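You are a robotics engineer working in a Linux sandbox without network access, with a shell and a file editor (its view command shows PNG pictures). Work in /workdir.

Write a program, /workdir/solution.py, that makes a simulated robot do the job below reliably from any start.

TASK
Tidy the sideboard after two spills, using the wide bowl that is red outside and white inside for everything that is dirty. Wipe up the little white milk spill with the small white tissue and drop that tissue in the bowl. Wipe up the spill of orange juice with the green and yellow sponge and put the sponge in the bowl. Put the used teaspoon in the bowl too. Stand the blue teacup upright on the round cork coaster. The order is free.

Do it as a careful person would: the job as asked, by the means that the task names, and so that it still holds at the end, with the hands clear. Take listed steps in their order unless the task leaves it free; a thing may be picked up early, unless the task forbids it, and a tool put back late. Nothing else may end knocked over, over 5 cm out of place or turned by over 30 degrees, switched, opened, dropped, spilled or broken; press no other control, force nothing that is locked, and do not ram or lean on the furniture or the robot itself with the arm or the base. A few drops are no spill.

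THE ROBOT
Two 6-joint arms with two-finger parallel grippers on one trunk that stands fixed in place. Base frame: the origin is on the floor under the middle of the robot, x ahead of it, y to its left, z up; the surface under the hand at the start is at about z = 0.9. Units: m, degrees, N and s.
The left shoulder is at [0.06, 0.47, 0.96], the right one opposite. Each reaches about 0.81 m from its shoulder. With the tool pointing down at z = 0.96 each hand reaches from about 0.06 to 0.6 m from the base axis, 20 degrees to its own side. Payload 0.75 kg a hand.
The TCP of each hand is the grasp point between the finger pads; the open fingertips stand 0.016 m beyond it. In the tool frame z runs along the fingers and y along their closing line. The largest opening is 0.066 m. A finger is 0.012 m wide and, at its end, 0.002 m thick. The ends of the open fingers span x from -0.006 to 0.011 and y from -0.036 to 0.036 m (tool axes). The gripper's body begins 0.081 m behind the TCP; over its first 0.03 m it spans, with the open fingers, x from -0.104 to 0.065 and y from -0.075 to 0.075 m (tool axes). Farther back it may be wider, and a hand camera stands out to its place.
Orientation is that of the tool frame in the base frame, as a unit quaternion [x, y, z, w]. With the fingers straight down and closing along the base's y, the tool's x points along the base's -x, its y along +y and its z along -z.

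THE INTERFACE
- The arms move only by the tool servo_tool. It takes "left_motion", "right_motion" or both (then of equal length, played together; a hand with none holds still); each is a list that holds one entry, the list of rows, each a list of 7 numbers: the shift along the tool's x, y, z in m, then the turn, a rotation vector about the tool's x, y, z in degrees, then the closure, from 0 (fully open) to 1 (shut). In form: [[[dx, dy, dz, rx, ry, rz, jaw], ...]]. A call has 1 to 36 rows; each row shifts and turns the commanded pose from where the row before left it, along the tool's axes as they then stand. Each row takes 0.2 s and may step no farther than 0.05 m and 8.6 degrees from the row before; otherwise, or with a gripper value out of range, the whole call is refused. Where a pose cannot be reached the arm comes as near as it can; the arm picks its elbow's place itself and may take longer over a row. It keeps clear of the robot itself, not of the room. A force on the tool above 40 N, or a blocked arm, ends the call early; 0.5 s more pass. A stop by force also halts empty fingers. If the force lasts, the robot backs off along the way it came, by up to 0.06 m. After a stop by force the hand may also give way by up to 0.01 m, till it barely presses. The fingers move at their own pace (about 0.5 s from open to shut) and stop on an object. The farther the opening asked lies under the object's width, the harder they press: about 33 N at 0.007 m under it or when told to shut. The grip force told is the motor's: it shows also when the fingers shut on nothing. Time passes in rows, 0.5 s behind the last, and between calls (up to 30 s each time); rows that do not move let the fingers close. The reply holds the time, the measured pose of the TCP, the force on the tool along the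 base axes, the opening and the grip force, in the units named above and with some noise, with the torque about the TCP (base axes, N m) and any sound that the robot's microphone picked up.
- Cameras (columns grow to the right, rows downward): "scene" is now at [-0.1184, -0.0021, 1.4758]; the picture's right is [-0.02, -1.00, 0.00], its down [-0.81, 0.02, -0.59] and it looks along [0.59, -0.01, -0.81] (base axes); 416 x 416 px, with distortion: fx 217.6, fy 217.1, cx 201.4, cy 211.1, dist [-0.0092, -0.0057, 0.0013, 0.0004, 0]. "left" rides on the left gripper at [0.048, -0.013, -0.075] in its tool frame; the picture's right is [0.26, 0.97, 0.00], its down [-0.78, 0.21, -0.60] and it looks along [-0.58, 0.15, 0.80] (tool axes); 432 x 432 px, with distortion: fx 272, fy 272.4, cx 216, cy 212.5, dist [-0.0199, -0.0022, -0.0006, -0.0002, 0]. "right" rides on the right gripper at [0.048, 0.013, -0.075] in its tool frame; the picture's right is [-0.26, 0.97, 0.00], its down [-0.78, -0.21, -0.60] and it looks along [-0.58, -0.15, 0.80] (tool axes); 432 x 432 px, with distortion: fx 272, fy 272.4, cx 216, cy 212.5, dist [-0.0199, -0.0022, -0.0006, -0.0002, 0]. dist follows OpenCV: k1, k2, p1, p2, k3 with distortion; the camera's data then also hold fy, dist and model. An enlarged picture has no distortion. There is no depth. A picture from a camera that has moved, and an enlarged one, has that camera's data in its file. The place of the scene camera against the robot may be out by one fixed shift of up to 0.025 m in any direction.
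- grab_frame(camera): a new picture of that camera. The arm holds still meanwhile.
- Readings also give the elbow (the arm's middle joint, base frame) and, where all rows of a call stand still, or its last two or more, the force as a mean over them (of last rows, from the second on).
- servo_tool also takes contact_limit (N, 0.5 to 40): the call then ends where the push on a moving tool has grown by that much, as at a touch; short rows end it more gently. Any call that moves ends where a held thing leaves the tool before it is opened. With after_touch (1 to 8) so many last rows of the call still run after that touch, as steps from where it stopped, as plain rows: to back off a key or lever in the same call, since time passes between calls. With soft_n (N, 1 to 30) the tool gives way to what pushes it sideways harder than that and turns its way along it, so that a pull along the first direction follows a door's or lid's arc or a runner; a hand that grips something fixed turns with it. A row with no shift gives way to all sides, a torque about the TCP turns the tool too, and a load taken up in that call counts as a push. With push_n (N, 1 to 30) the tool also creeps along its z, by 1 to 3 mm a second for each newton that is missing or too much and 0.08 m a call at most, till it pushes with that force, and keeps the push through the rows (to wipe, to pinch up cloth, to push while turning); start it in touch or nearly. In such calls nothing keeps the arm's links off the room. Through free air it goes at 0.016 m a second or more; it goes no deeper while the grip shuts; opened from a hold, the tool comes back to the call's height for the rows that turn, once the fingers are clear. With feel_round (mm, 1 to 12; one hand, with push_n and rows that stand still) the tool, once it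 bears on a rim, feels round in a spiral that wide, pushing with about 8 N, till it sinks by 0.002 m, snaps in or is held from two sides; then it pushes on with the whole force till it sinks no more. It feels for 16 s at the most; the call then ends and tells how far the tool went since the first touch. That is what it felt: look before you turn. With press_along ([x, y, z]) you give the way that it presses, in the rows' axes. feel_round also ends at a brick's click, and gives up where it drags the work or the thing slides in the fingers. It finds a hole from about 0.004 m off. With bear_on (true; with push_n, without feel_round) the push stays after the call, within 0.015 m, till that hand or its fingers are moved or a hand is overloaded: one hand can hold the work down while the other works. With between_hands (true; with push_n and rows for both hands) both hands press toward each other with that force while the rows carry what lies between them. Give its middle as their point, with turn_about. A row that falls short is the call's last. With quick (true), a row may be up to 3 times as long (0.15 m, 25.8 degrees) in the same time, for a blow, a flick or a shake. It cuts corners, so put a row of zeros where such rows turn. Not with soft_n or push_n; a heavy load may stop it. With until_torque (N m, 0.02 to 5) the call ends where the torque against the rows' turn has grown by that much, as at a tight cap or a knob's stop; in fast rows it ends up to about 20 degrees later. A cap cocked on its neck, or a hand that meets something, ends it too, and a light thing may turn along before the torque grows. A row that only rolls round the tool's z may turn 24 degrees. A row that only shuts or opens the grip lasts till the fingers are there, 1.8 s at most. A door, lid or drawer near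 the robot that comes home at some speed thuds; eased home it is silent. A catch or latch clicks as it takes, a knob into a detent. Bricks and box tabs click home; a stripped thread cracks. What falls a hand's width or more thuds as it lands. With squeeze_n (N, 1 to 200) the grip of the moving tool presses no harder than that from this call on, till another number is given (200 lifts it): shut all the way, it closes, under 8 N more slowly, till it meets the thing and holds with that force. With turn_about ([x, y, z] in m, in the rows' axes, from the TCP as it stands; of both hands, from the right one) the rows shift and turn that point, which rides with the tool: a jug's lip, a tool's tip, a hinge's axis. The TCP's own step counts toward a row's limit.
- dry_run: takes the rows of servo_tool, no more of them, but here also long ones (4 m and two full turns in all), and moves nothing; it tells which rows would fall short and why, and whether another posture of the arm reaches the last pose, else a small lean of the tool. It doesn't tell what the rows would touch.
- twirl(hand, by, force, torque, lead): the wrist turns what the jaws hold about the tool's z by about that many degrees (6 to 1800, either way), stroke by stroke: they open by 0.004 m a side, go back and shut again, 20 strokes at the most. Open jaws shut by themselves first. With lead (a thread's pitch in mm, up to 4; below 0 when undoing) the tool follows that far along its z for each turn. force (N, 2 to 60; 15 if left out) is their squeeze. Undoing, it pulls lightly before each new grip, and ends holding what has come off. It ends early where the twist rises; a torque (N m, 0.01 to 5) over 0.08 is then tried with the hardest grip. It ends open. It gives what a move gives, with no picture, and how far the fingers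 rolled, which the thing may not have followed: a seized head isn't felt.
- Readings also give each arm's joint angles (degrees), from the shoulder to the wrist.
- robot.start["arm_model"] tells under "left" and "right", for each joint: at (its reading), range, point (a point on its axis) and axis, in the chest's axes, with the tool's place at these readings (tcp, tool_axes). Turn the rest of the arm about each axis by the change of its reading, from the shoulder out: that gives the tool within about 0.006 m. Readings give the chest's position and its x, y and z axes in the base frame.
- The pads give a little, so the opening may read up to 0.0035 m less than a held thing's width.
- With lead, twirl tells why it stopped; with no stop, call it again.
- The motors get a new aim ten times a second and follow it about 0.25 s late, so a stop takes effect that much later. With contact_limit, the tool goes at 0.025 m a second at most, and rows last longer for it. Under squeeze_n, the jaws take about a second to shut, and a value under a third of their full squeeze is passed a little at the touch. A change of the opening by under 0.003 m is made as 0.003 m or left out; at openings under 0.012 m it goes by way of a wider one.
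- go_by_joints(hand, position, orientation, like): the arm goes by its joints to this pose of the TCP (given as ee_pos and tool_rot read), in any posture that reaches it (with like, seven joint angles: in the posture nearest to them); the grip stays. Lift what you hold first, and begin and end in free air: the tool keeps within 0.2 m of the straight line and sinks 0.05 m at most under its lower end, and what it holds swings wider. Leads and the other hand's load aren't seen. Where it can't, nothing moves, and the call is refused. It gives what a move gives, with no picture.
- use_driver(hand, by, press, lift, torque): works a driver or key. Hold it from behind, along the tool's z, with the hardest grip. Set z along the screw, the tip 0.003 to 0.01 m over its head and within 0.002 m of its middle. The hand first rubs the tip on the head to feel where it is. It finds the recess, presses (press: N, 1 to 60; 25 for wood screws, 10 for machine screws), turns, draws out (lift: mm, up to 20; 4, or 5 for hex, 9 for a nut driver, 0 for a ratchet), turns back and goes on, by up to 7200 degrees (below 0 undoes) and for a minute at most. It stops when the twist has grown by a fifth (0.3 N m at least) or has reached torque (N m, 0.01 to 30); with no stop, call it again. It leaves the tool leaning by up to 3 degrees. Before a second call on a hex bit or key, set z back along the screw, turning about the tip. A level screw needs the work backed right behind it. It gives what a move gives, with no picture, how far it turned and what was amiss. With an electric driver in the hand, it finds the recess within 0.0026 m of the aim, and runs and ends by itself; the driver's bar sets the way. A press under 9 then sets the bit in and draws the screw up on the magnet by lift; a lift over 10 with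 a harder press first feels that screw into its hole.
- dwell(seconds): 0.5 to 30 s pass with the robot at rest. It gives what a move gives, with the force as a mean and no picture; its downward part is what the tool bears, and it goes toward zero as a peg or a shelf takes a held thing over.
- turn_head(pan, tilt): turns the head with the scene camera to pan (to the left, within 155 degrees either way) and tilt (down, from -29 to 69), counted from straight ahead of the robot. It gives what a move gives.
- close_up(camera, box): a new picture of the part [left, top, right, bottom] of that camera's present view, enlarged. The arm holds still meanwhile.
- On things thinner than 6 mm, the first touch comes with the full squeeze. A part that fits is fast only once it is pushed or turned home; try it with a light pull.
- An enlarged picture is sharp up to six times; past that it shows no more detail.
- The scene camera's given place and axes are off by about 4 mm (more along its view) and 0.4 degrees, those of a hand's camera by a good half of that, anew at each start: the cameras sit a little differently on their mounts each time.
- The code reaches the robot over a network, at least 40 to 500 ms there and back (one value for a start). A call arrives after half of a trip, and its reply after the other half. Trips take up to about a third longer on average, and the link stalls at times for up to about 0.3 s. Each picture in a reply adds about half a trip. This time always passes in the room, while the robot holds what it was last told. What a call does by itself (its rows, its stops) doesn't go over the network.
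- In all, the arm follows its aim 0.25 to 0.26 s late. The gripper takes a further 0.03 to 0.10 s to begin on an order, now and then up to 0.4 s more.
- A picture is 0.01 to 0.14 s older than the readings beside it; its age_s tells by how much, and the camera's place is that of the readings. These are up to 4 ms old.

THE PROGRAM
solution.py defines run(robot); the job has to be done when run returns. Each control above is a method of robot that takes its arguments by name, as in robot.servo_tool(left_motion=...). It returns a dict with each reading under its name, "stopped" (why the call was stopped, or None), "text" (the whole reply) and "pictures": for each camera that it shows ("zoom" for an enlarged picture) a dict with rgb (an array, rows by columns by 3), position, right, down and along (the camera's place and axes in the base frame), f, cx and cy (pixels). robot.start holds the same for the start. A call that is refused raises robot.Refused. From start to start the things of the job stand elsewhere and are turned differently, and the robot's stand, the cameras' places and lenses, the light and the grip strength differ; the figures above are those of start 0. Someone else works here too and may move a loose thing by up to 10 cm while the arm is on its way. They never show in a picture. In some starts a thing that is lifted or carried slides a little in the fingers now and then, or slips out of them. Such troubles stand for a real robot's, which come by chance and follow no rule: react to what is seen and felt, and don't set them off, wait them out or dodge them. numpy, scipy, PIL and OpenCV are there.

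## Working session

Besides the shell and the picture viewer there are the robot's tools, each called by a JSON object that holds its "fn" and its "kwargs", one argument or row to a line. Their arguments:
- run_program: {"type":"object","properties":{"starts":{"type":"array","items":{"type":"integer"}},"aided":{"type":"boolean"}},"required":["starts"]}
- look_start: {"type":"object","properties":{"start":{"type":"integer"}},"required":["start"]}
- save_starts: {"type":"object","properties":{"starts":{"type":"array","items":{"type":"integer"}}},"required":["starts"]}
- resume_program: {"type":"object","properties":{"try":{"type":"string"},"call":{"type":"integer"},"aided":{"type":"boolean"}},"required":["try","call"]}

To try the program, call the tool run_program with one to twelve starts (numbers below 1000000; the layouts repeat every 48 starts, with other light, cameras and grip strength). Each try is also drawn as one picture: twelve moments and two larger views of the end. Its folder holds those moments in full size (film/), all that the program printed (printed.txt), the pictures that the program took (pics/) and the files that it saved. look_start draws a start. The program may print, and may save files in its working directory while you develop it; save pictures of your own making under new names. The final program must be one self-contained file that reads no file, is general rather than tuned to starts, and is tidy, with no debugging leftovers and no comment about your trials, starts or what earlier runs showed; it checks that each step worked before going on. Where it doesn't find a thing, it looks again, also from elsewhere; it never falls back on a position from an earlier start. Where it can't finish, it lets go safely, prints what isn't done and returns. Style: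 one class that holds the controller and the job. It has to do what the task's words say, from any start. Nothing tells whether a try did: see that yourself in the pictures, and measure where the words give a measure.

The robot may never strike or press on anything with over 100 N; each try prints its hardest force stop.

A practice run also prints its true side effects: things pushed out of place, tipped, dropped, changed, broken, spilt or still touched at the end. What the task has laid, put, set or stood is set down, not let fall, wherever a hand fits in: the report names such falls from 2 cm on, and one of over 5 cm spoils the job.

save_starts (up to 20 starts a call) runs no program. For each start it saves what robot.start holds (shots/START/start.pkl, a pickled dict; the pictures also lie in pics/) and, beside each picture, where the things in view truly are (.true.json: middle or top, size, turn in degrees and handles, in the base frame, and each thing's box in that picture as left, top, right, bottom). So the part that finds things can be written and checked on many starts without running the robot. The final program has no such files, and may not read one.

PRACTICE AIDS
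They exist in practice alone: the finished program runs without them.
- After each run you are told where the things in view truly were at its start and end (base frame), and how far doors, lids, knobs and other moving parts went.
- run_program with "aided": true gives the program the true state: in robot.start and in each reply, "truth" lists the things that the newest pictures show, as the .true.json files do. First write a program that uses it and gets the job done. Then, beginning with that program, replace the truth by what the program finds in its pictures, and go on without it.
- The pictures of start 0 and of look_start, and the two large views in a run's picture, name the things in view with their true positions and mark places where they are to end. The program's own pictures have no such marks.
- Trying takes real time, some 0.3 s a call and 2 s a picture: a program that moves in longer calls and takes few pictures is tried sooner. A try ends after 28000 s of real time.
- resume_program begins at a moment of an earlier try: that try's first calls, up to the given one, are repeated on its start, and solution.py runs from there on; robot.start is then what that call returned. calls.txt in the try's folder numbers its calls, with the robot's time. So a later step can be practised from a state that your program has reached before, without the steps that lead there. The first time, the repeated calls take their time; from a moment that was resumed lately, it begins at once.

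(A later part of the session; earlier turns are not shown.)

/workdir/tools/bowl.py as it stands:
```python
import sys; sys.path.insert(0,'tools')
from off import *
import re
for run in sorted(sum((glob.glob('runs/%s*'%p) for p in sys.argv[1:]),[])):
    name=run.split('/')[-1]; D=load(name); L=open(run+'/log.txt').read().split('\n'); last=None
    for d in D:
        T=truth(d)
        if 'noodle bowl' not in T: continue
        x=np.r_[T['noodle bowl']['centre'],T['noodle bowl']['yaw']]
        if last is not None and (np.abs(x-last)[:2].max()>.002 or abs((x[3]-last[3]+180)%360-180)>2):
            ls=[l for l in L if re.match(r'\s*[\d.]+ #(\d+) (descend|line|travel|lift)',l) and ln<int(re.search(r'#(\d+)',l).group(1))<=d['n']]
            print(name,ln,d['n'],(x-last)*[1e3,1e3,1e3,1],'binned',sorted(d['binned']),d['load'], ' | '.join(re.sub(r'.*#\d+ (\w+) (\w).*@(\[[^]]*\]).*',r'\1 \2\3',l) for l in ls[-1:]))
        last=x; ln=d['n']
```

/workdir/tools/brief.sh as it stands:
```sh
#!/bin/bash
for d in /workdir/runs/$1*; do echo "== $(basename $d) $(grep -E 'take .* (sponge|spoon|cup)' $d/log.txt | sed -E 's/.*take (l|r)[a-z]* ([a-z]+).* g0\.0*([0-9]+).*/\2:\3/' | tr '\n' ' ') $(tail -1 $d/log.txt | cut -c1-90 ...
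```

{"fn": "run_program", "kwargs": {
  "starts": [88,89,90,138,186,91,139,92,93,94,95,187],
  "aided": true
}}

```text
start 88: the program ran to its end; ended at 430 s after 309 calls; force stops 0; side effects: none; picture: runs/046_start88/film.png
truly, at the start (base frame, m): small tissue middle [0.409, -0.283, 0.905], its own corners [[0.348, -0.263, 0.9], [0.39, -0.351, 0.9], [0.475, -0.313, 0.906], [0.429, -0.217, 0.9]], 92% lying open; noodle bowl middle [0.357, -0.118, 0.942], turned 91.0 degrees; teaspoon middle [0.548, 0.2, 0.907], turned 81.0 degrees; sponge middle [0.282, 0.048, 0.916]; teacup middle [0.328, -0.434, 0.931], turned 176.0 degrees; coaster top [0.582, -0.079, 0.906], turned -72.0 degrees; water jug lid middle [0.552, 0.42, 1.226], turned to -0.0 degrees (shut 0.0, open 80.0); water jug middle [0.533, 0.423, 1.058], turned -11.0 degrees; coaster middle [0.582, -0.079, 0.903], turned -72.0 degrees; centre drawer middle [0.404, -0.289, 0.748], slid to 0.0 (shut 0.0, open 0.268)
truly, at the end (base frame, m): small tissue middle [0.361, -0.131, 0.916], its own corners [[0.347, -0.099, 0.916], [0.34, -0.148, 0.919], [0.371, -0.149, 0.912], [0.36, -0.116, 0.915]], 21% lying open; noodle bowl middle [0.364, -0.117, 0.942], turned 104.0 degrees; teaspoon middle [0.392, -0.087, 0.951], turned -103.0 degrees; sponge middle [0.367, -0.124, 0.953]; teacup middle [0.57, -0.088, 0.937], turned -166.0 degrees; purple towel middle [0.577, -0.768, 1.111], its own corners [[0.589, -0.506, 0.903], [0.48, -1.081, 0.906], [0.689, -1.122, 1.101], [0.701, -0.46, 1.101]], 24% lying open; spare vacuum jug middle [0.595, -0.605, 1.067], turned 107.0 degrees; spare vacuum jug middle [0.595, -0.78, 1.067], turned 107.0 degrees
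truly, parts that move: water jug lid turns from 0 (shut) to 80 (open) degrees: -0 at the start, -0 to -0 on the way, -0 at the end; centre drawer slides from 0 (shut) to 268 (open) mm: 0 at the start, 0 to 0 on the way, 0 at the end; jug end drawer slides from 0 (shut) to 268 (open) mm: 0 at the start, 0 to 0 on the way, 0 at the end; towel end drawer slides from 0 (shut) to 268 (open) mm: 0 at the start, 0 to 0 on the way, 0 at the end

start 89: the program ran to its end; ended at 446 s after 344 calls; force stops 0; side effects: none; picture: runs/046_start89/film.png
truly, at the start (base frame, m): small tissue middle [0.409, -0.183, 0.905], its own corners [[0.348, -0.163, 0.9], [0.39, -0.251, 0.9], [0.475, -0.213, 0.906], [0.429, -0.117, 0.9]], 92% lying open; noodle bowl middle [0.37, -0.01, 0.942], turned -90.0 degrees; teaspoon middle [0.494, 0.321, 0.907], turned 69.0 degrees; sponge middle [0.435, 0.174, 0.916]; teacup middle [0.341, -0.338, 0.931], turned -72.0 degrees; coaster top [0.616, 0.113, 0.906], turned -73.0 degrees; coaster middle [0.616, 0.113, 0.903], turned -73.0 degrees; water jug lid middle [0.552, 0.52, 1.226], turned to -0.0 degrees (shut 0.0, open 80.0); water jug middle [0.533, 0.523, 1.058], turned -11.0 degrees; centre drawer middle [0.404, -0.189, 0.748], slid to 0.0 (shut 0.0, open 0.268)
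truly, at the end (base frame, m): small tissue middle [0.386, -0.037, 0.929], its own corners [[0.378, -0.045, 0.915], [0.403, -0.031, 0.953], [0.398, -0.03, 0.954], [0.379, -0.025, 0.908]], 17% lying open; noodle bowl middle [0.37, -0.01, 0.942], turned -90.0 degrees; teaspoon middle [0.407, -0.027, 0.953], turned 139.0 degrees; sponge middle [0.368, -0.004, 0.96]; teacup middle [0.613, 0.101, 0.937], turned -69.0 degrees; purple towel middle [0.577, -0.668, 1.111], its own corners [[0.589, -0.406, 0.903], [0.48, -0.981, 0.906], [0.689, -1.022, 1.101], [0.701, -0.36, 1.101]], 24% lying open; water jug lid middle [0.552, 0.52, 1.226], turned to -0.0 degrees (shut 0.0, open 80.0); water jug middle [0.533, 0.523, 1.058], turned -11.0 degrees; spare vacuum jug middle [0.595, -0.68, 1.067], turned 107.0 degrees
truly, parts that move: water jug lid turns from 0 (shut) to 80 (open) degrees: -0 at the start, -0 to -0 on the way, -0 at the end; centre drawer slides from 0 (shut) to 268 (open) mm: 0 at the start, 0 to 0 on the way, 0 at the end; jug end drawer slides from 0 (shut) to 268 (open) mm: 0 at the start, 0 to 0 on the way, 0 at the end

start 90: the program ran to its end; ended at 431 s after 340 calls; force stops 0; side effects: none; picture: runs/046_start90/film.png
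truly, at the start (base frame, m): small tissue middle [0.409, -0.183, 0.905], its own corners [[0.348, -0.163, 0.9], [0.39, -0.251, 0.9], [0.475, -0.213, 0.906], [0.429, -0.117, 0.9]], 92% lying open; noodle bowl middle [0.37, -0.01, 0.942], turned -90.0 degrees; teaspoon middle [0.593, 0.252, 0.907], turned -162.0 degrees; sponge middle [0.339, 0.15, 0.916]; teacup middle [0.281, -0.326, 0.931], turned 174.0 degrees; coaster top [0.573, 0.049, 0.906], turned 117.0 degrees; coaster middle [0.573, 0.049, 0.903], turned 117.0 degrees; centre drawer middle [0.404, -0.189, 0.748], slid to 0.0 (shut 0.0, open 0.268)
truly, at the end (base frame, m): small tissue middle [0.337, -0.009, 0.922], its own corners [[0.328, -0.001, 0.923], [0.32, -0.034, 0.94], [0.356, -0.038, 0.916], [0.336, -0.006, 0.914]], 17% lying open; noodle bowl middle [0.37, -0.01, 0.942], turned -90.0 degrees; teaspoon middle [0.403, -0.018, 0.949], turned 140.0 degrees; sponge middle [0.372, -0.008, 0.957]; teacup middle [0.561, 0.047, 0.937], turned 159.0 degrees; purple towel middle [0.578, -0.668, 1.111], its own corners [[0.589, -0.406, 0.903], [0.48, -0.981, 0.906], [0.689, -1.022, 1.101], [0.701, -0.36, 1.101]], 24% lying open; water jug middle [0.532, 0.524, 1.058], turned -11.0 degrees; water jug lid middle [0.552, 0.52, 1.226], turned to -0.0 degrees (shut 0.0, open 80.0); spare vacuum jug middle [0.595, -0.68, 1.067], turned 107.0 degrees
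truly, parts that move: centre drawer slides from 0 (shut) to 268 (open) mm: 0 at the start, 0 to 0 on the way, 0 at the end; water jug lid turns from 0 (shut) to 80 (open) degrees: -0 at the start, -0 to -0 on the way, -0 at the end; jug end drawer slides from 0 (shut) to 268 (open) mm: 0 at the start, 0 to 0 on the way, 0 at the end; towel end drawer slides from 0 (shut) to 268 (open) mm: 0 at the start, 0 to 0 on the way, 0 at the end

start 138: the program ran to its end; ended at 476 s after 344 calls; force stops 0; side effects: none; picture: runs/046_start138/film.png
truly, at the start (base frame, m): small tissue middle [0.409, -0.183, 0.905], its own corners [[0.348, -0.163, 0.9], [0.39, -0.251, 0.9], [0.475, -0.213, 0.906], [0.429, -0.117, 0.9]], 92% lying open; noodle bowl middle [0.37, -0.01, 0.942], turned -90.0 degrees; teaspoon middle [0.593, 0.252, 0.907], turned -162.0 degrees; sponge middle [0.339, 0.15, 0.916]; teacup middle [0.281, -0.326, 0.931], turned 174.0 degrees; coaster top [0.573, 0.049, 0.906], turned 117.0 degrees; coaster middle [0.573, 0.049, 0.903], turned 117.0 degrees
truly, at the end (base frame, m): noodle bowl middle [0.37, -0.01, 0.942], turned -91.0 degrees; teaspoon middle [0.4, -0.019, 0.948], turned 143.0 degrees; sponge middle [0.367, -0.022, 0.954]; teacup middle [0.564, 0.042, 0.937], turned -123.0 degrees; purple towel middle [0.577, -0.668, 1.111], its own corners [[0.589, -0.406, 0.903], [0.48, -0.981, 0.906], [0.689, -1.022, 1.101], [0.701, -0.36, 1.101]], 24% lying open; water jug middle [0.533, 0.523, 1.058], turned -11.0 degrees; water jug lid middle [0.552, 0.52, 1.226], turned to -0.0 degrees (shut 0.0, open 80.0); spare vacuum jug middle [0.595, -0.68, 1.067], turned 107.0 degrees
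truly, parts that move: water jug lid turns from 0 (shut) to 80 (open) degrees: -0 at the start, -0 to -0 on the way, -0 at the end; jug end drawer slides from 0 (shut) to 268 (open) mm: 0 at the start, 0 to 0 on the way, 0 at the end; centre drawer slides from 0 (shut) to 268 (open) mm: 0 at the start, 0 to 0 on the way, 0 at the end; towel end drawer slides from 0 (shut) to 268 (open) mm: 0 at the start, 0 to 0 on the way, 0 at the end

start 186: the program ran to its end; ended at 426 s after 305 calls; force stops 0; side effects: none; picture: runs/046_start186/film.png
truly, at the start (base frame, m): small tissue middle [0.409, -0.183, 0.905], its own corners [[0.348, -0.163, 0.9], [0.39, -0.251, 0.9], [0.475, -0.213, 0.906], [0.429, -0.117, 0.9]], 92% lying open; noodle bowl middle [0.37, -0.01, 0.942], turned -90.0 degrees; teaspoon middle [0.593, 0.252, 0.907], turned -162.0 degrees; sponge middle [0.339, 0.15, 0.916]; teacup middle [0.281, -0.326, 0.931], turned 174.0 degrees; coaster top [0.573, 0.049, 0.906], turned 117.0 degrees; coaster middle [0.573, 0.049, 0.903], turned 117.0 degrees; centre drawer middle [0.404, -0.189, 0.748], slid to 0.0 (shut 0.0, open 0.268)
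truly, at the end (base frame, m): small tissue middle [0.379, -0.023, 0.919], its own corners [[0.342, -0.018, 0.908], [0.407, -0.03, 0.922], [0.42, -0.031, 0.937], [0.388, -0.022, 0.911]], 17% lying open; noodle bowl middle [0.37, -0.01, 0.942], turned -90.0 degrees; teaspoon middle [0.401, -0.02, 0.949], turned 139.0 degrees; sponge middle [0.37, -0.018, 0.955]; teacup middle [0.562, 0.053, 0.937], turned 147.0 degrees; purple towel middle [0.577, -0.668, 1.111], its own corners [[0.589, -0.406, 0.903], [0.48, -0.981, 0.906], [0.689, -1.022, 1.101], [0.701, -0.36, 1.101]], 24% lying open; water jug lid middle [0.552, 0.52, 1.226], turned to -0.0 degrees (shut 0.0, open 80.0); water jug middle [0.533, 0.523, 1.058], turned -11.0 degrees; spare vacuum jug middle [0.595, -0.68, 1.067], turned 107.0 degrees
truly, parts that move: centre drawer slides from 0 (shut) to 268 (open) mm: 0 at the start, 0 to 0 on the way, 0 at the end; water jug lid turns from 0 (shut) to 80 (open) degrees: -0 at the start, -0 to -0 on the way, -0 at the end; jug end drawer slides from 0 (shut) to 268 (open) mm: 0 at the start, 0 to 0 on the way, 0 at the end; towel end drawer slides from 0 (shut) to 268 (open) mm: 0 at the start, 0 to 0 on the way, 0 at the end

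start 91: the program ran to its end; ended at 450 s after 342 calls; force stops 0; side effects: none; picture: runs/046_start91/film.png
truly, at the start (base frame, m): small tissue middle [0.409, -0.183, 0.905], its own corners [[0.348, -0.163, 0.9], [0.39, -0.251, 0.9], [0.475, -0.213, 0.906], [0.429, -0.117, 0.9]], 92% lying open; noodle bowl middle [0.319, 0.011, 0.942], turned 88.0 degrees; teaspoon middle [0.557, 0.195, 0.907], turned -100.0 degrees; sponge middle [0.354, 0.16, 0.916]; teacup middle [0.308, -0.334, 0.931], turned 18.0 degrees; coaster top [0.546, 0.031, 0.906], turned -30.0 degrees; water jug lid middle [0.552, 0.52, 1.226], turned to -0.0 degrees (shut 0.0, open 80.0); water jug middle [0.533, 0.523, 1.058], turned -11.0 degrees; coaster middle [0.546, 0.031, 0.903], turned -30.0 degrees; jug end drawer middle [0.404, 0.355, 0.748], slid to 0.0 (shut 0.0, open 0.268)
truly, at the end (base frame, m): noodle bowl middle [0.318, 0.012, 0.942], turned 88.0 degrees; teaspoon middle [0.337, -0.007, 0.947], turned 133.0 degrees; sponge middle [0.315, 0.014, 0.959]; teacup middle [0.549, 0.029, 0.937], turned -26.0 degrees; purple towel middle [0.577, -0.668, 1.111], its own corners [[0.589, -0.406, 0.903], [0.48, -0.981, 0.906], [0.689, -1.022, 1.101], [0.701, -0.36, 1.101]], 24% lying open; water jug lid middle [0.552, 0.52, 1.226], turned to -0.0 degrees (shut 0.0, open 80.0); water jug middle [0.533, 0.523, 1.058], turned -11.0 degrees; spare vacuum jug middle [0.595, -0.68, 1.067], turned 107.0 degrees
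truly, parts that move: water jug lid turns from 0 (shut) to 80 (open) degrees: -0 at the start, -0 to -0 on the way, -0 at the end; jug end drawer slides from 0 (shut) to 268 (open) mm: 0 at the start, 0 to 0 on the way, 0 at the end; centre drawer slides from 0 (shut) to 268 (open) mm: 0 at the start, 0 to 0 on the way, 0 at the end; towel end drawer slides from 0 (shut) to 268 (open) mm: 0 at the start, 0 to 0 on the way, 0 at the end

start 139: the program ran to its end; ended at 444 s after 295 calls; force stops 0; side effects: none; picture: runs/046_start139/film.png
truly, at the start (base frame, m): small tissue middle [0.409, -0.183, 0.905], its own corners [[0.348, -0.163, 0.9], [0.39, -0.251, 0.9], [0.475, -0.213, 0.906], [0.429, -0.117, 0.9]], 92% lying open; noodle bowl middle [0.319, 0.011, 0.942], turned 88.0 degrees; teaspoon middle [0.557, 0.195, 0.907], turned -100.0 degrees; sponge middle [0.354, 0.16, 0.916]; teacup middle [0.308, -0.334, 0.931], turned 18.0 degrees; coaster top [0.546, 0.031, 0.906], turned -30.0 degrees; purple towel middle [0.578, -0.668, 1.111], its own corners [[0.589, -0.406, 0.903], [0.48, -0.981, 0.906], [0.689, -1.022, 1.101], [0.701, -0.36, 1.101]], 24% lying open; spare vacuum jug middle [0.595, -0.68, 1.067], turned 107.0 degrees; coaster middle [0.546, 0.031, 0.903], turned -30.0 degrees
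truly, at the end (base frame, m): small tissue middle [0.343, -0.008, 0.923], its own corners [[0.342, -0.017, 0.92], [0.348, -0.038, 0.94], [0.37, -0.012, 0.945], [0.347, 0.002, 0.916]], 21% lying open; noodle bowl middle [0.319, 0.011, 0.942], turned 88.0 degrees; teaspoon middle [0.294, 0.026, 0.944], turned -34.0 degrees; sponge middle [0.327, 0.007, 0.954]; teacup middle [0.557, 0.029, 0.937], turned 2.0 degrees; purple towel middle [0.578, -0.668, 1.111], its own corners [[0.589, -0.406, 0.903], [0.48, -0.981, 0.906], [0.689, -1.022, 1.101], [0.701, -0.36, 1.101]], 24% lying open; water jug lid middle [0.552, 0.52, 1.226], turned to -0.0 degrees (shut 0.0, open 80.0); water jug middle [0.532, 0.524, 1.058], turned -11.0 degrees; spare vacuum jug middle [0.595, -0.68, 1.067], turned 107.0 degrees
truly, parts that move: water jug lid turns from 0 (shut) to 80 (open) degrees: -0 at the start, -0 to -0 on the way, -0 at the end; jug end drawer slides from 0 (shut) to 268 (open) mm: 0 at the start, 0 to 0 on the way, 0 at the end; centre drawer slides from 0 (shut) to 268 (open) mm: 0 at the start, 0 to 0 on the way, 0 at the end; towel end drawer slides from 0 (shut) to 268 (open) mm: 0 at the start, 0 to 0 on the way, 0 at the end

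start 92: the program ran to its end; ended at 399 s after 298 calls; force stops 0; side effects: none; picture: runs/046_start92/film.png
truly, at the start (base frame, m): small tissue middle [0.409, -0.183, 0.905], its own corners [[0.348, -0.163, 0.9], [0.39, -0.251, 0.9], [0.475, -0.213, 0.906], [0.429, -0.117, 0.9]], 92% lying open; noodle bowl middle [0.37, -0.01, 0.942], turned -90.0 degrees; teaspoon middle [0.481, 0.177, 0.907], turned -139.0 degrees; sponge middle [0.354, 0.149, 0.916]; teacup middle [0.31, -0.319, 0.931], turned 34.0 degrees; coaster top [0.551, -0.013, 0.906], turned -1.0 degrees; coaster middle [0.551, -0.013, 0.903], turned -1.0 degrees
truly, at the end (base frame, m): small tissue middle [0.383, -0.021, 0.935], its own corners [[0.352, -0.01, 0.939], [0.389, -0.032, 0.908], [0.408, -0.057, 0.943], [0.38, 0.001, 0.912]], 16% lying open; noodle bowl middle [0.37, -0.01, 0.942], turned -90.0 degrees; teaspoon middle [0.393, -0.025, 0.947], turned 150.0 degrees; sponge middle [0.359, -0.006, 0.959]; teacup middle [0.569, -0.007, 0.937], turned 26.0 degrees; water jug lid middle [0.552, 0.52, 1.226], turned to -0.0 degrees (shut 0.0, open 80.0); water jug middle [0.532, 0.524, 1.058], turned -11.0 degrees; purple towel middle [0.578, -0.668, 1.111], its own corners [[0.589, -0.406, 0.903], [0.48, -0.981, 0.906], [0.689, -1.022, 1.101], [0.701, -0.36, 1.101]], 24% lying open; spare vacuum jug middle [0.595, -0.68, 1.067], turned 107.0 degrees
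truly, parts that move: water jug lid turns from 0 (shut) to 80 (open) degrees: -0 at the start, -0 to -0 on the way, -0 at the end; jug end drawer slides from 0 (shut) to 268 (open) mm: 0 at the start, 0 to 0 on the way, 0 at the end; centre drawer slides from 0 (shut) to 268 (open) mm: 0 at the start, 0 to 0 on the way, 0 at the end; towel end drawer slides from 0 (shut) to 268 (open) mm: 0 at the start, 0 to 0 on the way, 0 at the end

start 93: the program ran to its end; ended at 537 s after 362 calls; force stops 0; side effects: none; picture: runs/046_start93/film.png
truly, at the start (base frame, m): small tissue middle [0.409, -0.183, 0.905], its own corners [[0.348, -0.163, 0.9], [0.39, -0.251, 0.9], [0.475, -0.213, 0.906], [0.429, -0.117, 0.9]], 92% lying open; noodle bowl middle [0.34, -0.013, 0.942], turned 91.0 degrees; teaspoon middle [0.52, 0.298, 0.907], turned 74.0 degrees; sponge middle [0.297, 0.138, 0.916]; teacup middle [0.374, -0.326, 0.931], turned -9.0 degrees; coaster top [0.56, 0.101, 0.906], turned -97.0 degrees; coaster middle [0.56, 0.101, 0.903], turned -97.0 degrees
truly, at the end (base frame, m): small tissue middle [0.309, -0.017, 0.923], its own corners [[0.312, -0.006, 0.915], [0.284, -0.012, 0.945], [0.295, -0.03, 0.937], [0.333, -0.013, 0.932]], 17% lying open; noodle bowl middle [0.339, -0.013, 0.942], turned 90.0 degrees; teaspoon middle [0.306, 0.005, 0.951], turned -28.0 degrees; sponge middle [0.34, -0.013, 0.956]; teacup middle [0.563, 0.109, 0.937], turned 39.0 degrees; coaster top [0.561, 0.1, 0.906], turned -97.0 degrees; water jug lid middle [0.552, 0.52, 1.226], turned to -0.0 degrees (shut 0.0, open 80.0); water jug middle [0.533, 0.523, 1.058], turned -11.0 degrees; purple towel middle [0.577, -0.668, 1.111], its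 own corners [[0.589, -0.406, 0.903], [0.48, -0.981, 0.906], [0.689, -1.022, 1.101], [0.701, -0.36, 1.101]], 24% lying open; spare vacuum jug middle [0.595, -0.68, 1.067], turned 107.0 degrees
truly, parts that move: water jug lid turns from 0 (shut) to 80 (open) degrees: -0 at the start, -0 to -0 on the way, -0 at the end; jug end drawer slides from 0 (shut) to 268 (open) mm: 0 at the start, 0 to 0 on the way, 0 at the end; centre drawer slides from 0 (shut) to 268 (open) mm: 0 at the start, 0 to 0 on the way, 0 at the end; towel end drawer slides from 0 (shut) to 268 (open) mm: 0 at the start, 0 to 0 on the way, 0 at the end

start 94: the program ran to its end; ended at 478 s after 335 calls; force stops 0; side effects: none; picture: runs/046_start94/film.png
truly, at the start (base frame, m): small tissue middle [0.409, -0.133, 0.905], its own corners [[0.348, -0.113, 0.9], [0.39, -0.201, 0.9], [0.475, -0.163, 0.906], [0.429, -0.067, 0.9]], 92% lying open; noodle bowl middle [0.37, 0.04, 0.942], turned -90.0 degrees; teaspoon middle [0.547, 0.284, 0.907], turned 89.0 degrees; sponge middle [0.389, 0.216, 0.916]; teacup middle [0.323, -0.273, 0.931], turned 175.0 degrees; coaster top [0.552, 0.124, 0.906], turned -159.0 degrees; spare vacuum jug middle [0.595, -0.455, 1.067], turned 107.0 degrees; purple towel middle [0.578, -0.618, 1.111], its own corners [[0.589, -0.356, 0.903], [0.48, -0.931, 0.906], [0.689, -0.972, 1.101], [0.701, -0.31, 1.101]], 24% lying open; spare vacuum jug middle [0.595, -0.63, 1.067], turned 107.0 degrees; coaster middle [0.552, 0.124, 0.903], turned -159.0 degrees; spare vacuum jug middle [0.594, -0.805, 1.055], turned 107.0 degrees
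truly, at the end (base frame, m): small tissue middle [0.371, 0.017, 0.924], its own corners [[0.345, 0.017, 0.915], [0.365, -0.008, 0.934], [0.398, -0.001, 0.942], [0.373, 0.044, 0.936]], 21% lying open; noodle bowl middle [0.37, 0.04, 0.942], turned -90.0 degrees; teaspoon middle [0.401, 0.023, 0.95], turned 150.0 degrees; sponge middle [0.367, 0.042, 0.959]; teacup middle [0.539, 0.131, 0.937], turned 139.0 degrees; water jug lid middle [0.552, 0.57, 1.226], turned to -0.0 degrees (shut 0.0, open 80.0); water jug middle [0.532, 0.574, 1.058], turned -11.0 degrees; purple towel middle [0.578, -0.618, 1.111], its own corners [[0.589, -0.356, 0.903], [0.48, -0.931, 0.906], [0.689, -0.972, 1.101], [0.701, -0.31, 1.101]], 24% lying open; spare vacuum jug middle [0.595, -0.63, 1.067], turned 107.0 degrees
truly, parts that move: water jug lid turns from 0 (shut) to 80 (open) degrees: -0 at the start, -0 to -0 on the way, -0 at the end; jug end drawer slides from 0 (shut) to 268 (open) mm: 0 at the start, 0 to 0 on the way, 0 at the end; centre drawer slides from 0 (shut) to 268 (open) mm: 0 at the start, 0 to 0 on the way, 0 at the end; towel end drawer slides from 0 (shut) to 268 (open) mm: 0 at the start, 0 to 0 on the way, 0 at the end

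start 95: the program ran to its end; ended at 1145 s after 565 calls; force stops 0; side effects: cup tipped; cup was dropped, not set down; teacup was let fall 9 cm into its place; picture: runs/046_start95/film.png
truly, at the start (base frame, m): small tissue middle [0.409, -0.083, 0.905], its own corners [[0.348, -0.063, 0.9], [0.39, -0.151, 0.9], [0.475, -0.113, 0.906], [0.429, -0.017, 0.9]], 92% lying open; noodle bowl middle [0.37, 0.09, 0.942], turned -90.0 degrees; teaspoon middle [0.477, 0.392, 0.907], turned 160.0 degrees; sponge middle [0.295, 0.245, 0.916]; teacup middle [0.278, -0.198, 0.931], turned 89.0 degrees; coaster top [0.58, 0.143, 0.906], turned -4.0 degrees; purple towel middle [0.578, -0.568, 1.111], its own corners [[0.589, -0.306, 0.903], [0.48, -0.881, 0.906], [0.689, -0.922, 1.101], [0.701, -0.26, 1.101]], 24% lying open; spare vacuum jug middle [0.595, -0.405, 1.067], turned 107.0 degrees; spare vacuum jug middle [0.595, -0.58, 1.067], turned 107.0 degrees; coaster middle [0.58, 0.143, 0.903], turned -4.0 degrees; spare vacuum jug middle [0.594, -0.755, 1.055], turned 107.0 degrees
truly, at the end (base frame, m): small tissue middle [0.347, 0.073, 0.925], its own corners [[0.323, 0.079, 0.928], [0.37, 0.046, 0.924], [0.387, 0.075, 0.915], [0.353, 0.078, 0.923]], 21% lying open; noodle bowl middle [0.369, 0.09, 0.942], turned -89.0 degrees; teaspoon middle [0.39, 0.072, 0.947], turned 150.0 degrees; sponge middle [0.355, 0.097, 0.956]; teacup middle [0.415, 0.092, 0.98], turned 98.0 degrees; coaster top [0.58, 0.143, 0.906], turned -4.0 degrees; water jug lid middle [0.552, 0.62, 1.226], turned to -0.0 degrees (shut 0.0, open 80.0); water jug middle [0.532, 0.624, 1.058], turned -11.0 degrees; purple towel middle [0.578, -0.568, 1.111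], its own corners [[0.589, -0.306, 0.903], [0.48, -0.881, 0.906], [0.689, -0.922, 1.101], [0.701, -0.26, 1.101]], 24% lying open
truly, parts that move: water jug lid turns from 0 (shut) to 80 (open) degrees: -0 at the start, -0 to -0 on the way, -0 at the end; jug end drawer slides from 0 (shut) to 268 (open) mm: 0 at the start, 0 to 0 on the way, 0 at the end; centre drawer slides from 0 (shut) to 268 (open) mm: 0 at the start, 0 to 0 on the way, 0 at the end; towel end drawer slides from 0 (shut) to 268 (open) mm: 0 at the start, 0 to 0 on the way, 0 at the end
Not done: the cup is not in its place, as the cup was not found.

start 187: the program ran to its end; ended at 457 s after 300 calls; force stops 0; side effects: none; picture: runs/046_start187/film.png
truly, at the start (base frame, m): small tissue middle [0.409, -0.183, 0.905], its own corners [[0.348, -0.163, 0.9], [0.39, -0.251, 0.9], [0.475, -0.213, 0.906], [0.429, -0.117, 0.9]], 92% lying open; noodle bowl middle [0.319, 0.011, 0.942], turned 88.0 degrees; teaspoon middle [0.557, 0.195, 0.907], turned -100.0 degrees; sponge middle [0.354, 0.16, 0.916]; teacup middle [0.308, -0.334, 0.931], turned 18.0 degrees; coaster top [0.546, 0.031, 0.906], turned -30.0 degrees; purple towel middle [0.578, -0.668, 1.111], its own corners [[0.589, -0.406, 0.903], [0.48, -0.981, 0.906], [0.689, -1.022, 1.101], [0.701, -0.36, 1.101]], 24% lying open; spare vacuum jug middle [0.595, -0.68, 1.067], turned 107.0 degrees; coaster middle [0.546, 0.031, 0.903], turned -30.0 degrees
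truly, at the end (base frame, m): noodle bowl middle [0.319, 0.011, 0.942], turned 88.0 degrees; teaspoon middle [0.296, 0.028, 0.947], turned -29.0 degrees; sponge middle [0.314, -0.016, 0.961]; teacup middle [0.555, 0.028, 0.937], turned 1.0 degrees; purple towel middle [0.578, -0.668, 1.111], its own corners [[0.589, -0.406, 0.903], [0.48, -0.981, 0.906], [0.689, -1.022, 1.101], [0.701, -0.36, 1.101]], 24% lying open; water jug lid middle [0.552, 0.52, 1.226], turned to -0.0 degrees (shut 0.0, open 80.0); water jug middle [0.532, 0.524, 1.058], turned -11.0 degrees; spare vacuum jug middle [0.595, -0.68, 1.067], turned 107.0 degrees
truly, parts that move: water jug lid turns from 0 (shut) to 80 (open) degrees: -0 at the start, -0 to -0 on the way, -0 at the end; jug end drawer slides from 0 (shut) to 268 (open) mm: 0 at the start, 0 to 0 on the way, 0 at the end; centre drawer slides from 0 (shut) to 268 (open) mm: 0 at the start, 0 to 0 on the way, 0 at the end; towel end drawer slides from 0 (shut) to 268 (open) mm: 0 at the start, 0 to 0 on the way, 0 at the end
```

```bash
cd /workdir; cp -r src /tmp/src_v8; tools/brief.sh 046 | grep -v "cup was not found" | cut -c1-150; python tools/bowl.py 046 | cut -c1-170; grep -h sponge_hooked runs/046*/log.txt | awk '{print $NF}' | sort | uniq -c; grep -nE "reach_for cup" -A 12 runs/046_start95/log.txt | head -30 | cut -c1-210
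```

```text
== 046_start138 spoon:19 sponge:82 cup:27 cup:76  done ['spoon', 'tissue', 'sponge', 'cup'] ['juice', 'milk'] cpu 42
== 046_start139 spoon:18 sponge:100 cup:79  done ['spoon', 'tissue', 'sponge', 'cup'] ['juice', 'milk'] cpu 38
== 046_start186 spoon:20 sponge:97 cup:66  done ['spoon', 'tissue', 'sponge', 'cup'] ['juice', 'milk'] cpu 37
== 046_start187 spoon:59 sponge:99 cup:80  done ['spoon', 'tissue', 'sponge', 'cup'] ['juice', 'milk'] cpu 39
== 046_start88 spoon:53 sponge:105 cup:53  done ['spoon', 'tissue', 'sponge', 'cup'] ['juice', 'milk'] cpu 40
  90.2 #76 in_place  -> False spoon
== 046_start89 spoon:47 sponge:86 cup:23 cup:70  done ['spoon', 'tissue', 'sponge', 'cup'] ['juice', 'milk'] cpu 43
== 046_start90 spoon:18 sponge:86 cup:66  done ['spoon', 'tissue', 'sponge', 'cup'] ['juice', 'milk'] cpu 45
 191.4 #158 residue milk -> arr(15, 2)
 366.6 #290 in_place  -> False cup
== 046_start91 spoon:56 sponge:106 cup:50 cup:56  done ['spoon', 'tissue', 'sponge', 'cup'] ['juice', 'milk'] cpu 48
  88.1 #76 in_place  -> False spoon
== 046_start92 spoon:58 sponge:88 cup:54  done ['spoon', 'tissue', 'sponge', 'cup'] ['juice', 'milk'] cpu 39
== 046_start93 spoon:53 sponge:109 cup:50 cup:45  done ['spoon', 'tissue', 'sponge', 'cup'] ['juice', 'milk'] cpu 54
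 104.8 #76 in_place  -> False spoon
 126.3 #90 in_place  -> False spoon
 148.4 #104 in_place  -> False spoon
== 046_start94 spoon:56 sponge:86 cup:38 cup:65  done ['spoon', 'tissue', 'sponge', 'cup'] ['juice', 'milk'] cpu 44
== 046_start95 spoon:54 spoon:54 sponge:88 cup:27 cup:48  done ['spoon', 'tissue', 'sponge'] ['juice', 'milk'] cpu 81
 118.8 #76 in_place  -> False spoon
   stop: stopped in row 4 (left hand): the held thing left the tool; the commanded pose is now the measured one | ['stopped in row 4 (left hand): the 
 165.4 #103 !! travel: RuntimeError('the spoon slipped out of the hand')
   stop: stopped in row 17 (left hand): the held thing left the tool; the commanded pose is now the measured one | ['stopped in row 17 (left hand): th
 600.1 #351 !! travel: RuntimeError('the cup slipped out of the hand')
046_start88 107 118 [5. 0. 0. 9.] binned [] {'left': 'spoon', 'right': None} descend l[0.357 -0.083 0.971 h-105 r29 l20]
046_start88 118 127 [2. 1. 0. 4.] binned ['spoon'] {'left': None, 'right': None} travel l[0.171 0.657 1.157 h59 r-1 l0]
     12 False
180: 521.4 #307 reach_for cup  -> {side=right grip=(right, 1, 0.000) opening=0.040 pose=[0.311 -0.232 0.950 h50 r8 l0] relay=[ 0.314 -0.08   0.9  ] costs=(0.080, 0.131, 3.999, 4.609, 22)} cpu5.4
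181- 524.0 #308 line right [0.311 -0.232 0.962 h50 r8 l0] 0.010 ->  @[0.310 -0.230 0.961 h51 r7 l0] g0.0398 F[1. 3. 7.]
182- 527.4 #311 descend right [0.311 -0.232 0.950 h50 r8 l0] ->  @[0.311 -0.232 0.948 h50 r8 l0] g0.0398 F[2. 2. 7.]
183- 534.1 #314 lift right 0.050 ->  @[0.309 -0.233 0.981 h50 r9 l-3] g0.0027 F[ -0.   0. -12.]
184- 534.1 #314 take right cup 25 arr(2, 4) ->  @[0.309 -0.233 0.981 h50 r9 l-3] g0.0027 F[ -0.   0. -12.]
185- 538.6 #315 travel right [0.348 -0.100 0.990 h60 r8 l0] (coaster) ->  @[0.345 -0.103 0.980 h60 r7 l-1] g0.0024 F[-13. -17.  -8.]
186- 538.6 #318 survey  -> bowl[0.372 0.092] coaster[0.58  0.144] sponge[0.393 0.102 1.099] H[95.] 
187- 543.4 #320 line right [0.348 -0.100 0.972 h60 r8 l0] 0.010 ->  @[0.350 -0.096 0.968 h60 r8 l1] g0.0024 F[2. 3. 6.]
188- 551.6 #327 descend right [0.348 -0.100 0.950 h60 r8 l0] ->  @[0.349 -0.100 0.945 h60 r8 l0] g0.0024 F[ 1. -0. 10.]
189- 556.5 #329 lift right 0.090 ->  @[0.337 -0.113 1.014 h60 r9 l-2] g0.0394 F[-1. -1. -9.]
190- 556.5 #329 let_go right 0.040 ->  @[0.337 -0.113 1.014 h60 r9 l-2] g0.0394 F[-1. -1. -9.]
191- 556.5 #329 move_cup  ->  cpu7.8
192- 562.6 #330 travel right [0.170 -0.660 1.160 h-60 r0 l0] ->  @[0.169 -0.655 1.156 h-60 r0 l0] g0.0394 F[ -5.   7. -12.]
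--
200: 582.0 #342 reach_for cup  -> {side=left grip=(left, 1, 0.524) opening=0.040 pose=[0.270 -0.094 0.950 h280 r8 l30] relay=None costs=(4.697, 4.621)}
201- 585.7 #344 line left [0.270 -0.094 0.962 h280 r8 l30] 0.010 ->  @[0.270 -0.097 0.967 h-80 r8 l30] g0.0401 F[ 2. -4.  7.]
202- 589.2 #347 descend left [0.270 -0.094 0.950 h280 r8 l30] ->  @[0.270 -0.094 0.949 h-80 r8 l30] g0.0401 F[ 3. -7.  6.]
203- 595.5 #350 lift left 0.050 ->  @[0.269 -0.092 0.978 h-80 r8 l27] g0.0048 F[ -3.   5. -11.]
204- 595.5 #350 take left cup 25 arr(2, 4) ->  @[0.269 -0.092 0.978 h-80 r8 l27] g0.0048 F[ -3.   5. -11.]
205-   stop: stopped in row 17 (left hand): the held thing left the tool; the commanded pose is now the measured one | ['stopped in row 17 (left hand): the held thing left the tool; the commanded pose is now th
206- 600.1 #351 !! travel: RuntimeError('the cup slipped out of the hand')
207- 600.1 #351 recover  -> 
208- 607.5 #352 travel left [0.170 0.660 1.160 h60 r0 l0] ->  @[0.166 0.660 1.152 h60 r-1 l-1] g0.0000 F[ -4.  -9. -13.]
209- 607.5 #355 survey  -> bowl[0.372 0.092] coaster[0.58  0.144] sponge[0.387 0.108 1.149] H[114.] 
210- 607.5 #355 overview  ->  
211- 616.7 #356 travel left [0.412 0.128 1.099 h-44 r0 l18] ->  @[0.407 0.130 1.101 h-44 r-0 l18] g0.0660 F[-14.  13. -12.]
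212- 620.7 #359 travel left [0.415 0.235 1.126 h-33 r0 l9] ->  @[0.418 0.231 1.118 h-34 r-0 l9] g0.0660 F[ 17. -12.   8.]
```

```bash
cd /workdir && ls && wc -l src/*.py && cat build.sh
```

```text
__pycache__
build.sh
clean.py
exp
pics
runs
shots
solution.py
src
start0
tools
view
  104 src/a_head.py
  319 src/b_arm.py
  257 src/c_vision.py
  153 src/d_things.py
  188 src/e_look.py
  528 src/f_job.py
 1549 total
#!/bin/sh
cd /workdir; cat src/a_head.py src/b_arm.py src/c_vision.py src/d_things.py src/e_look.py src/f_job.py > clean.py
if [ "$1" = final ]; then cp clean.py solution.py; else cat clean.py exp/dev.py $1 > solution.py; fi
python -m py_compile solution.py && (python -m pyflakes clean.py 2>/dev/null; wc -l clean.py)
```

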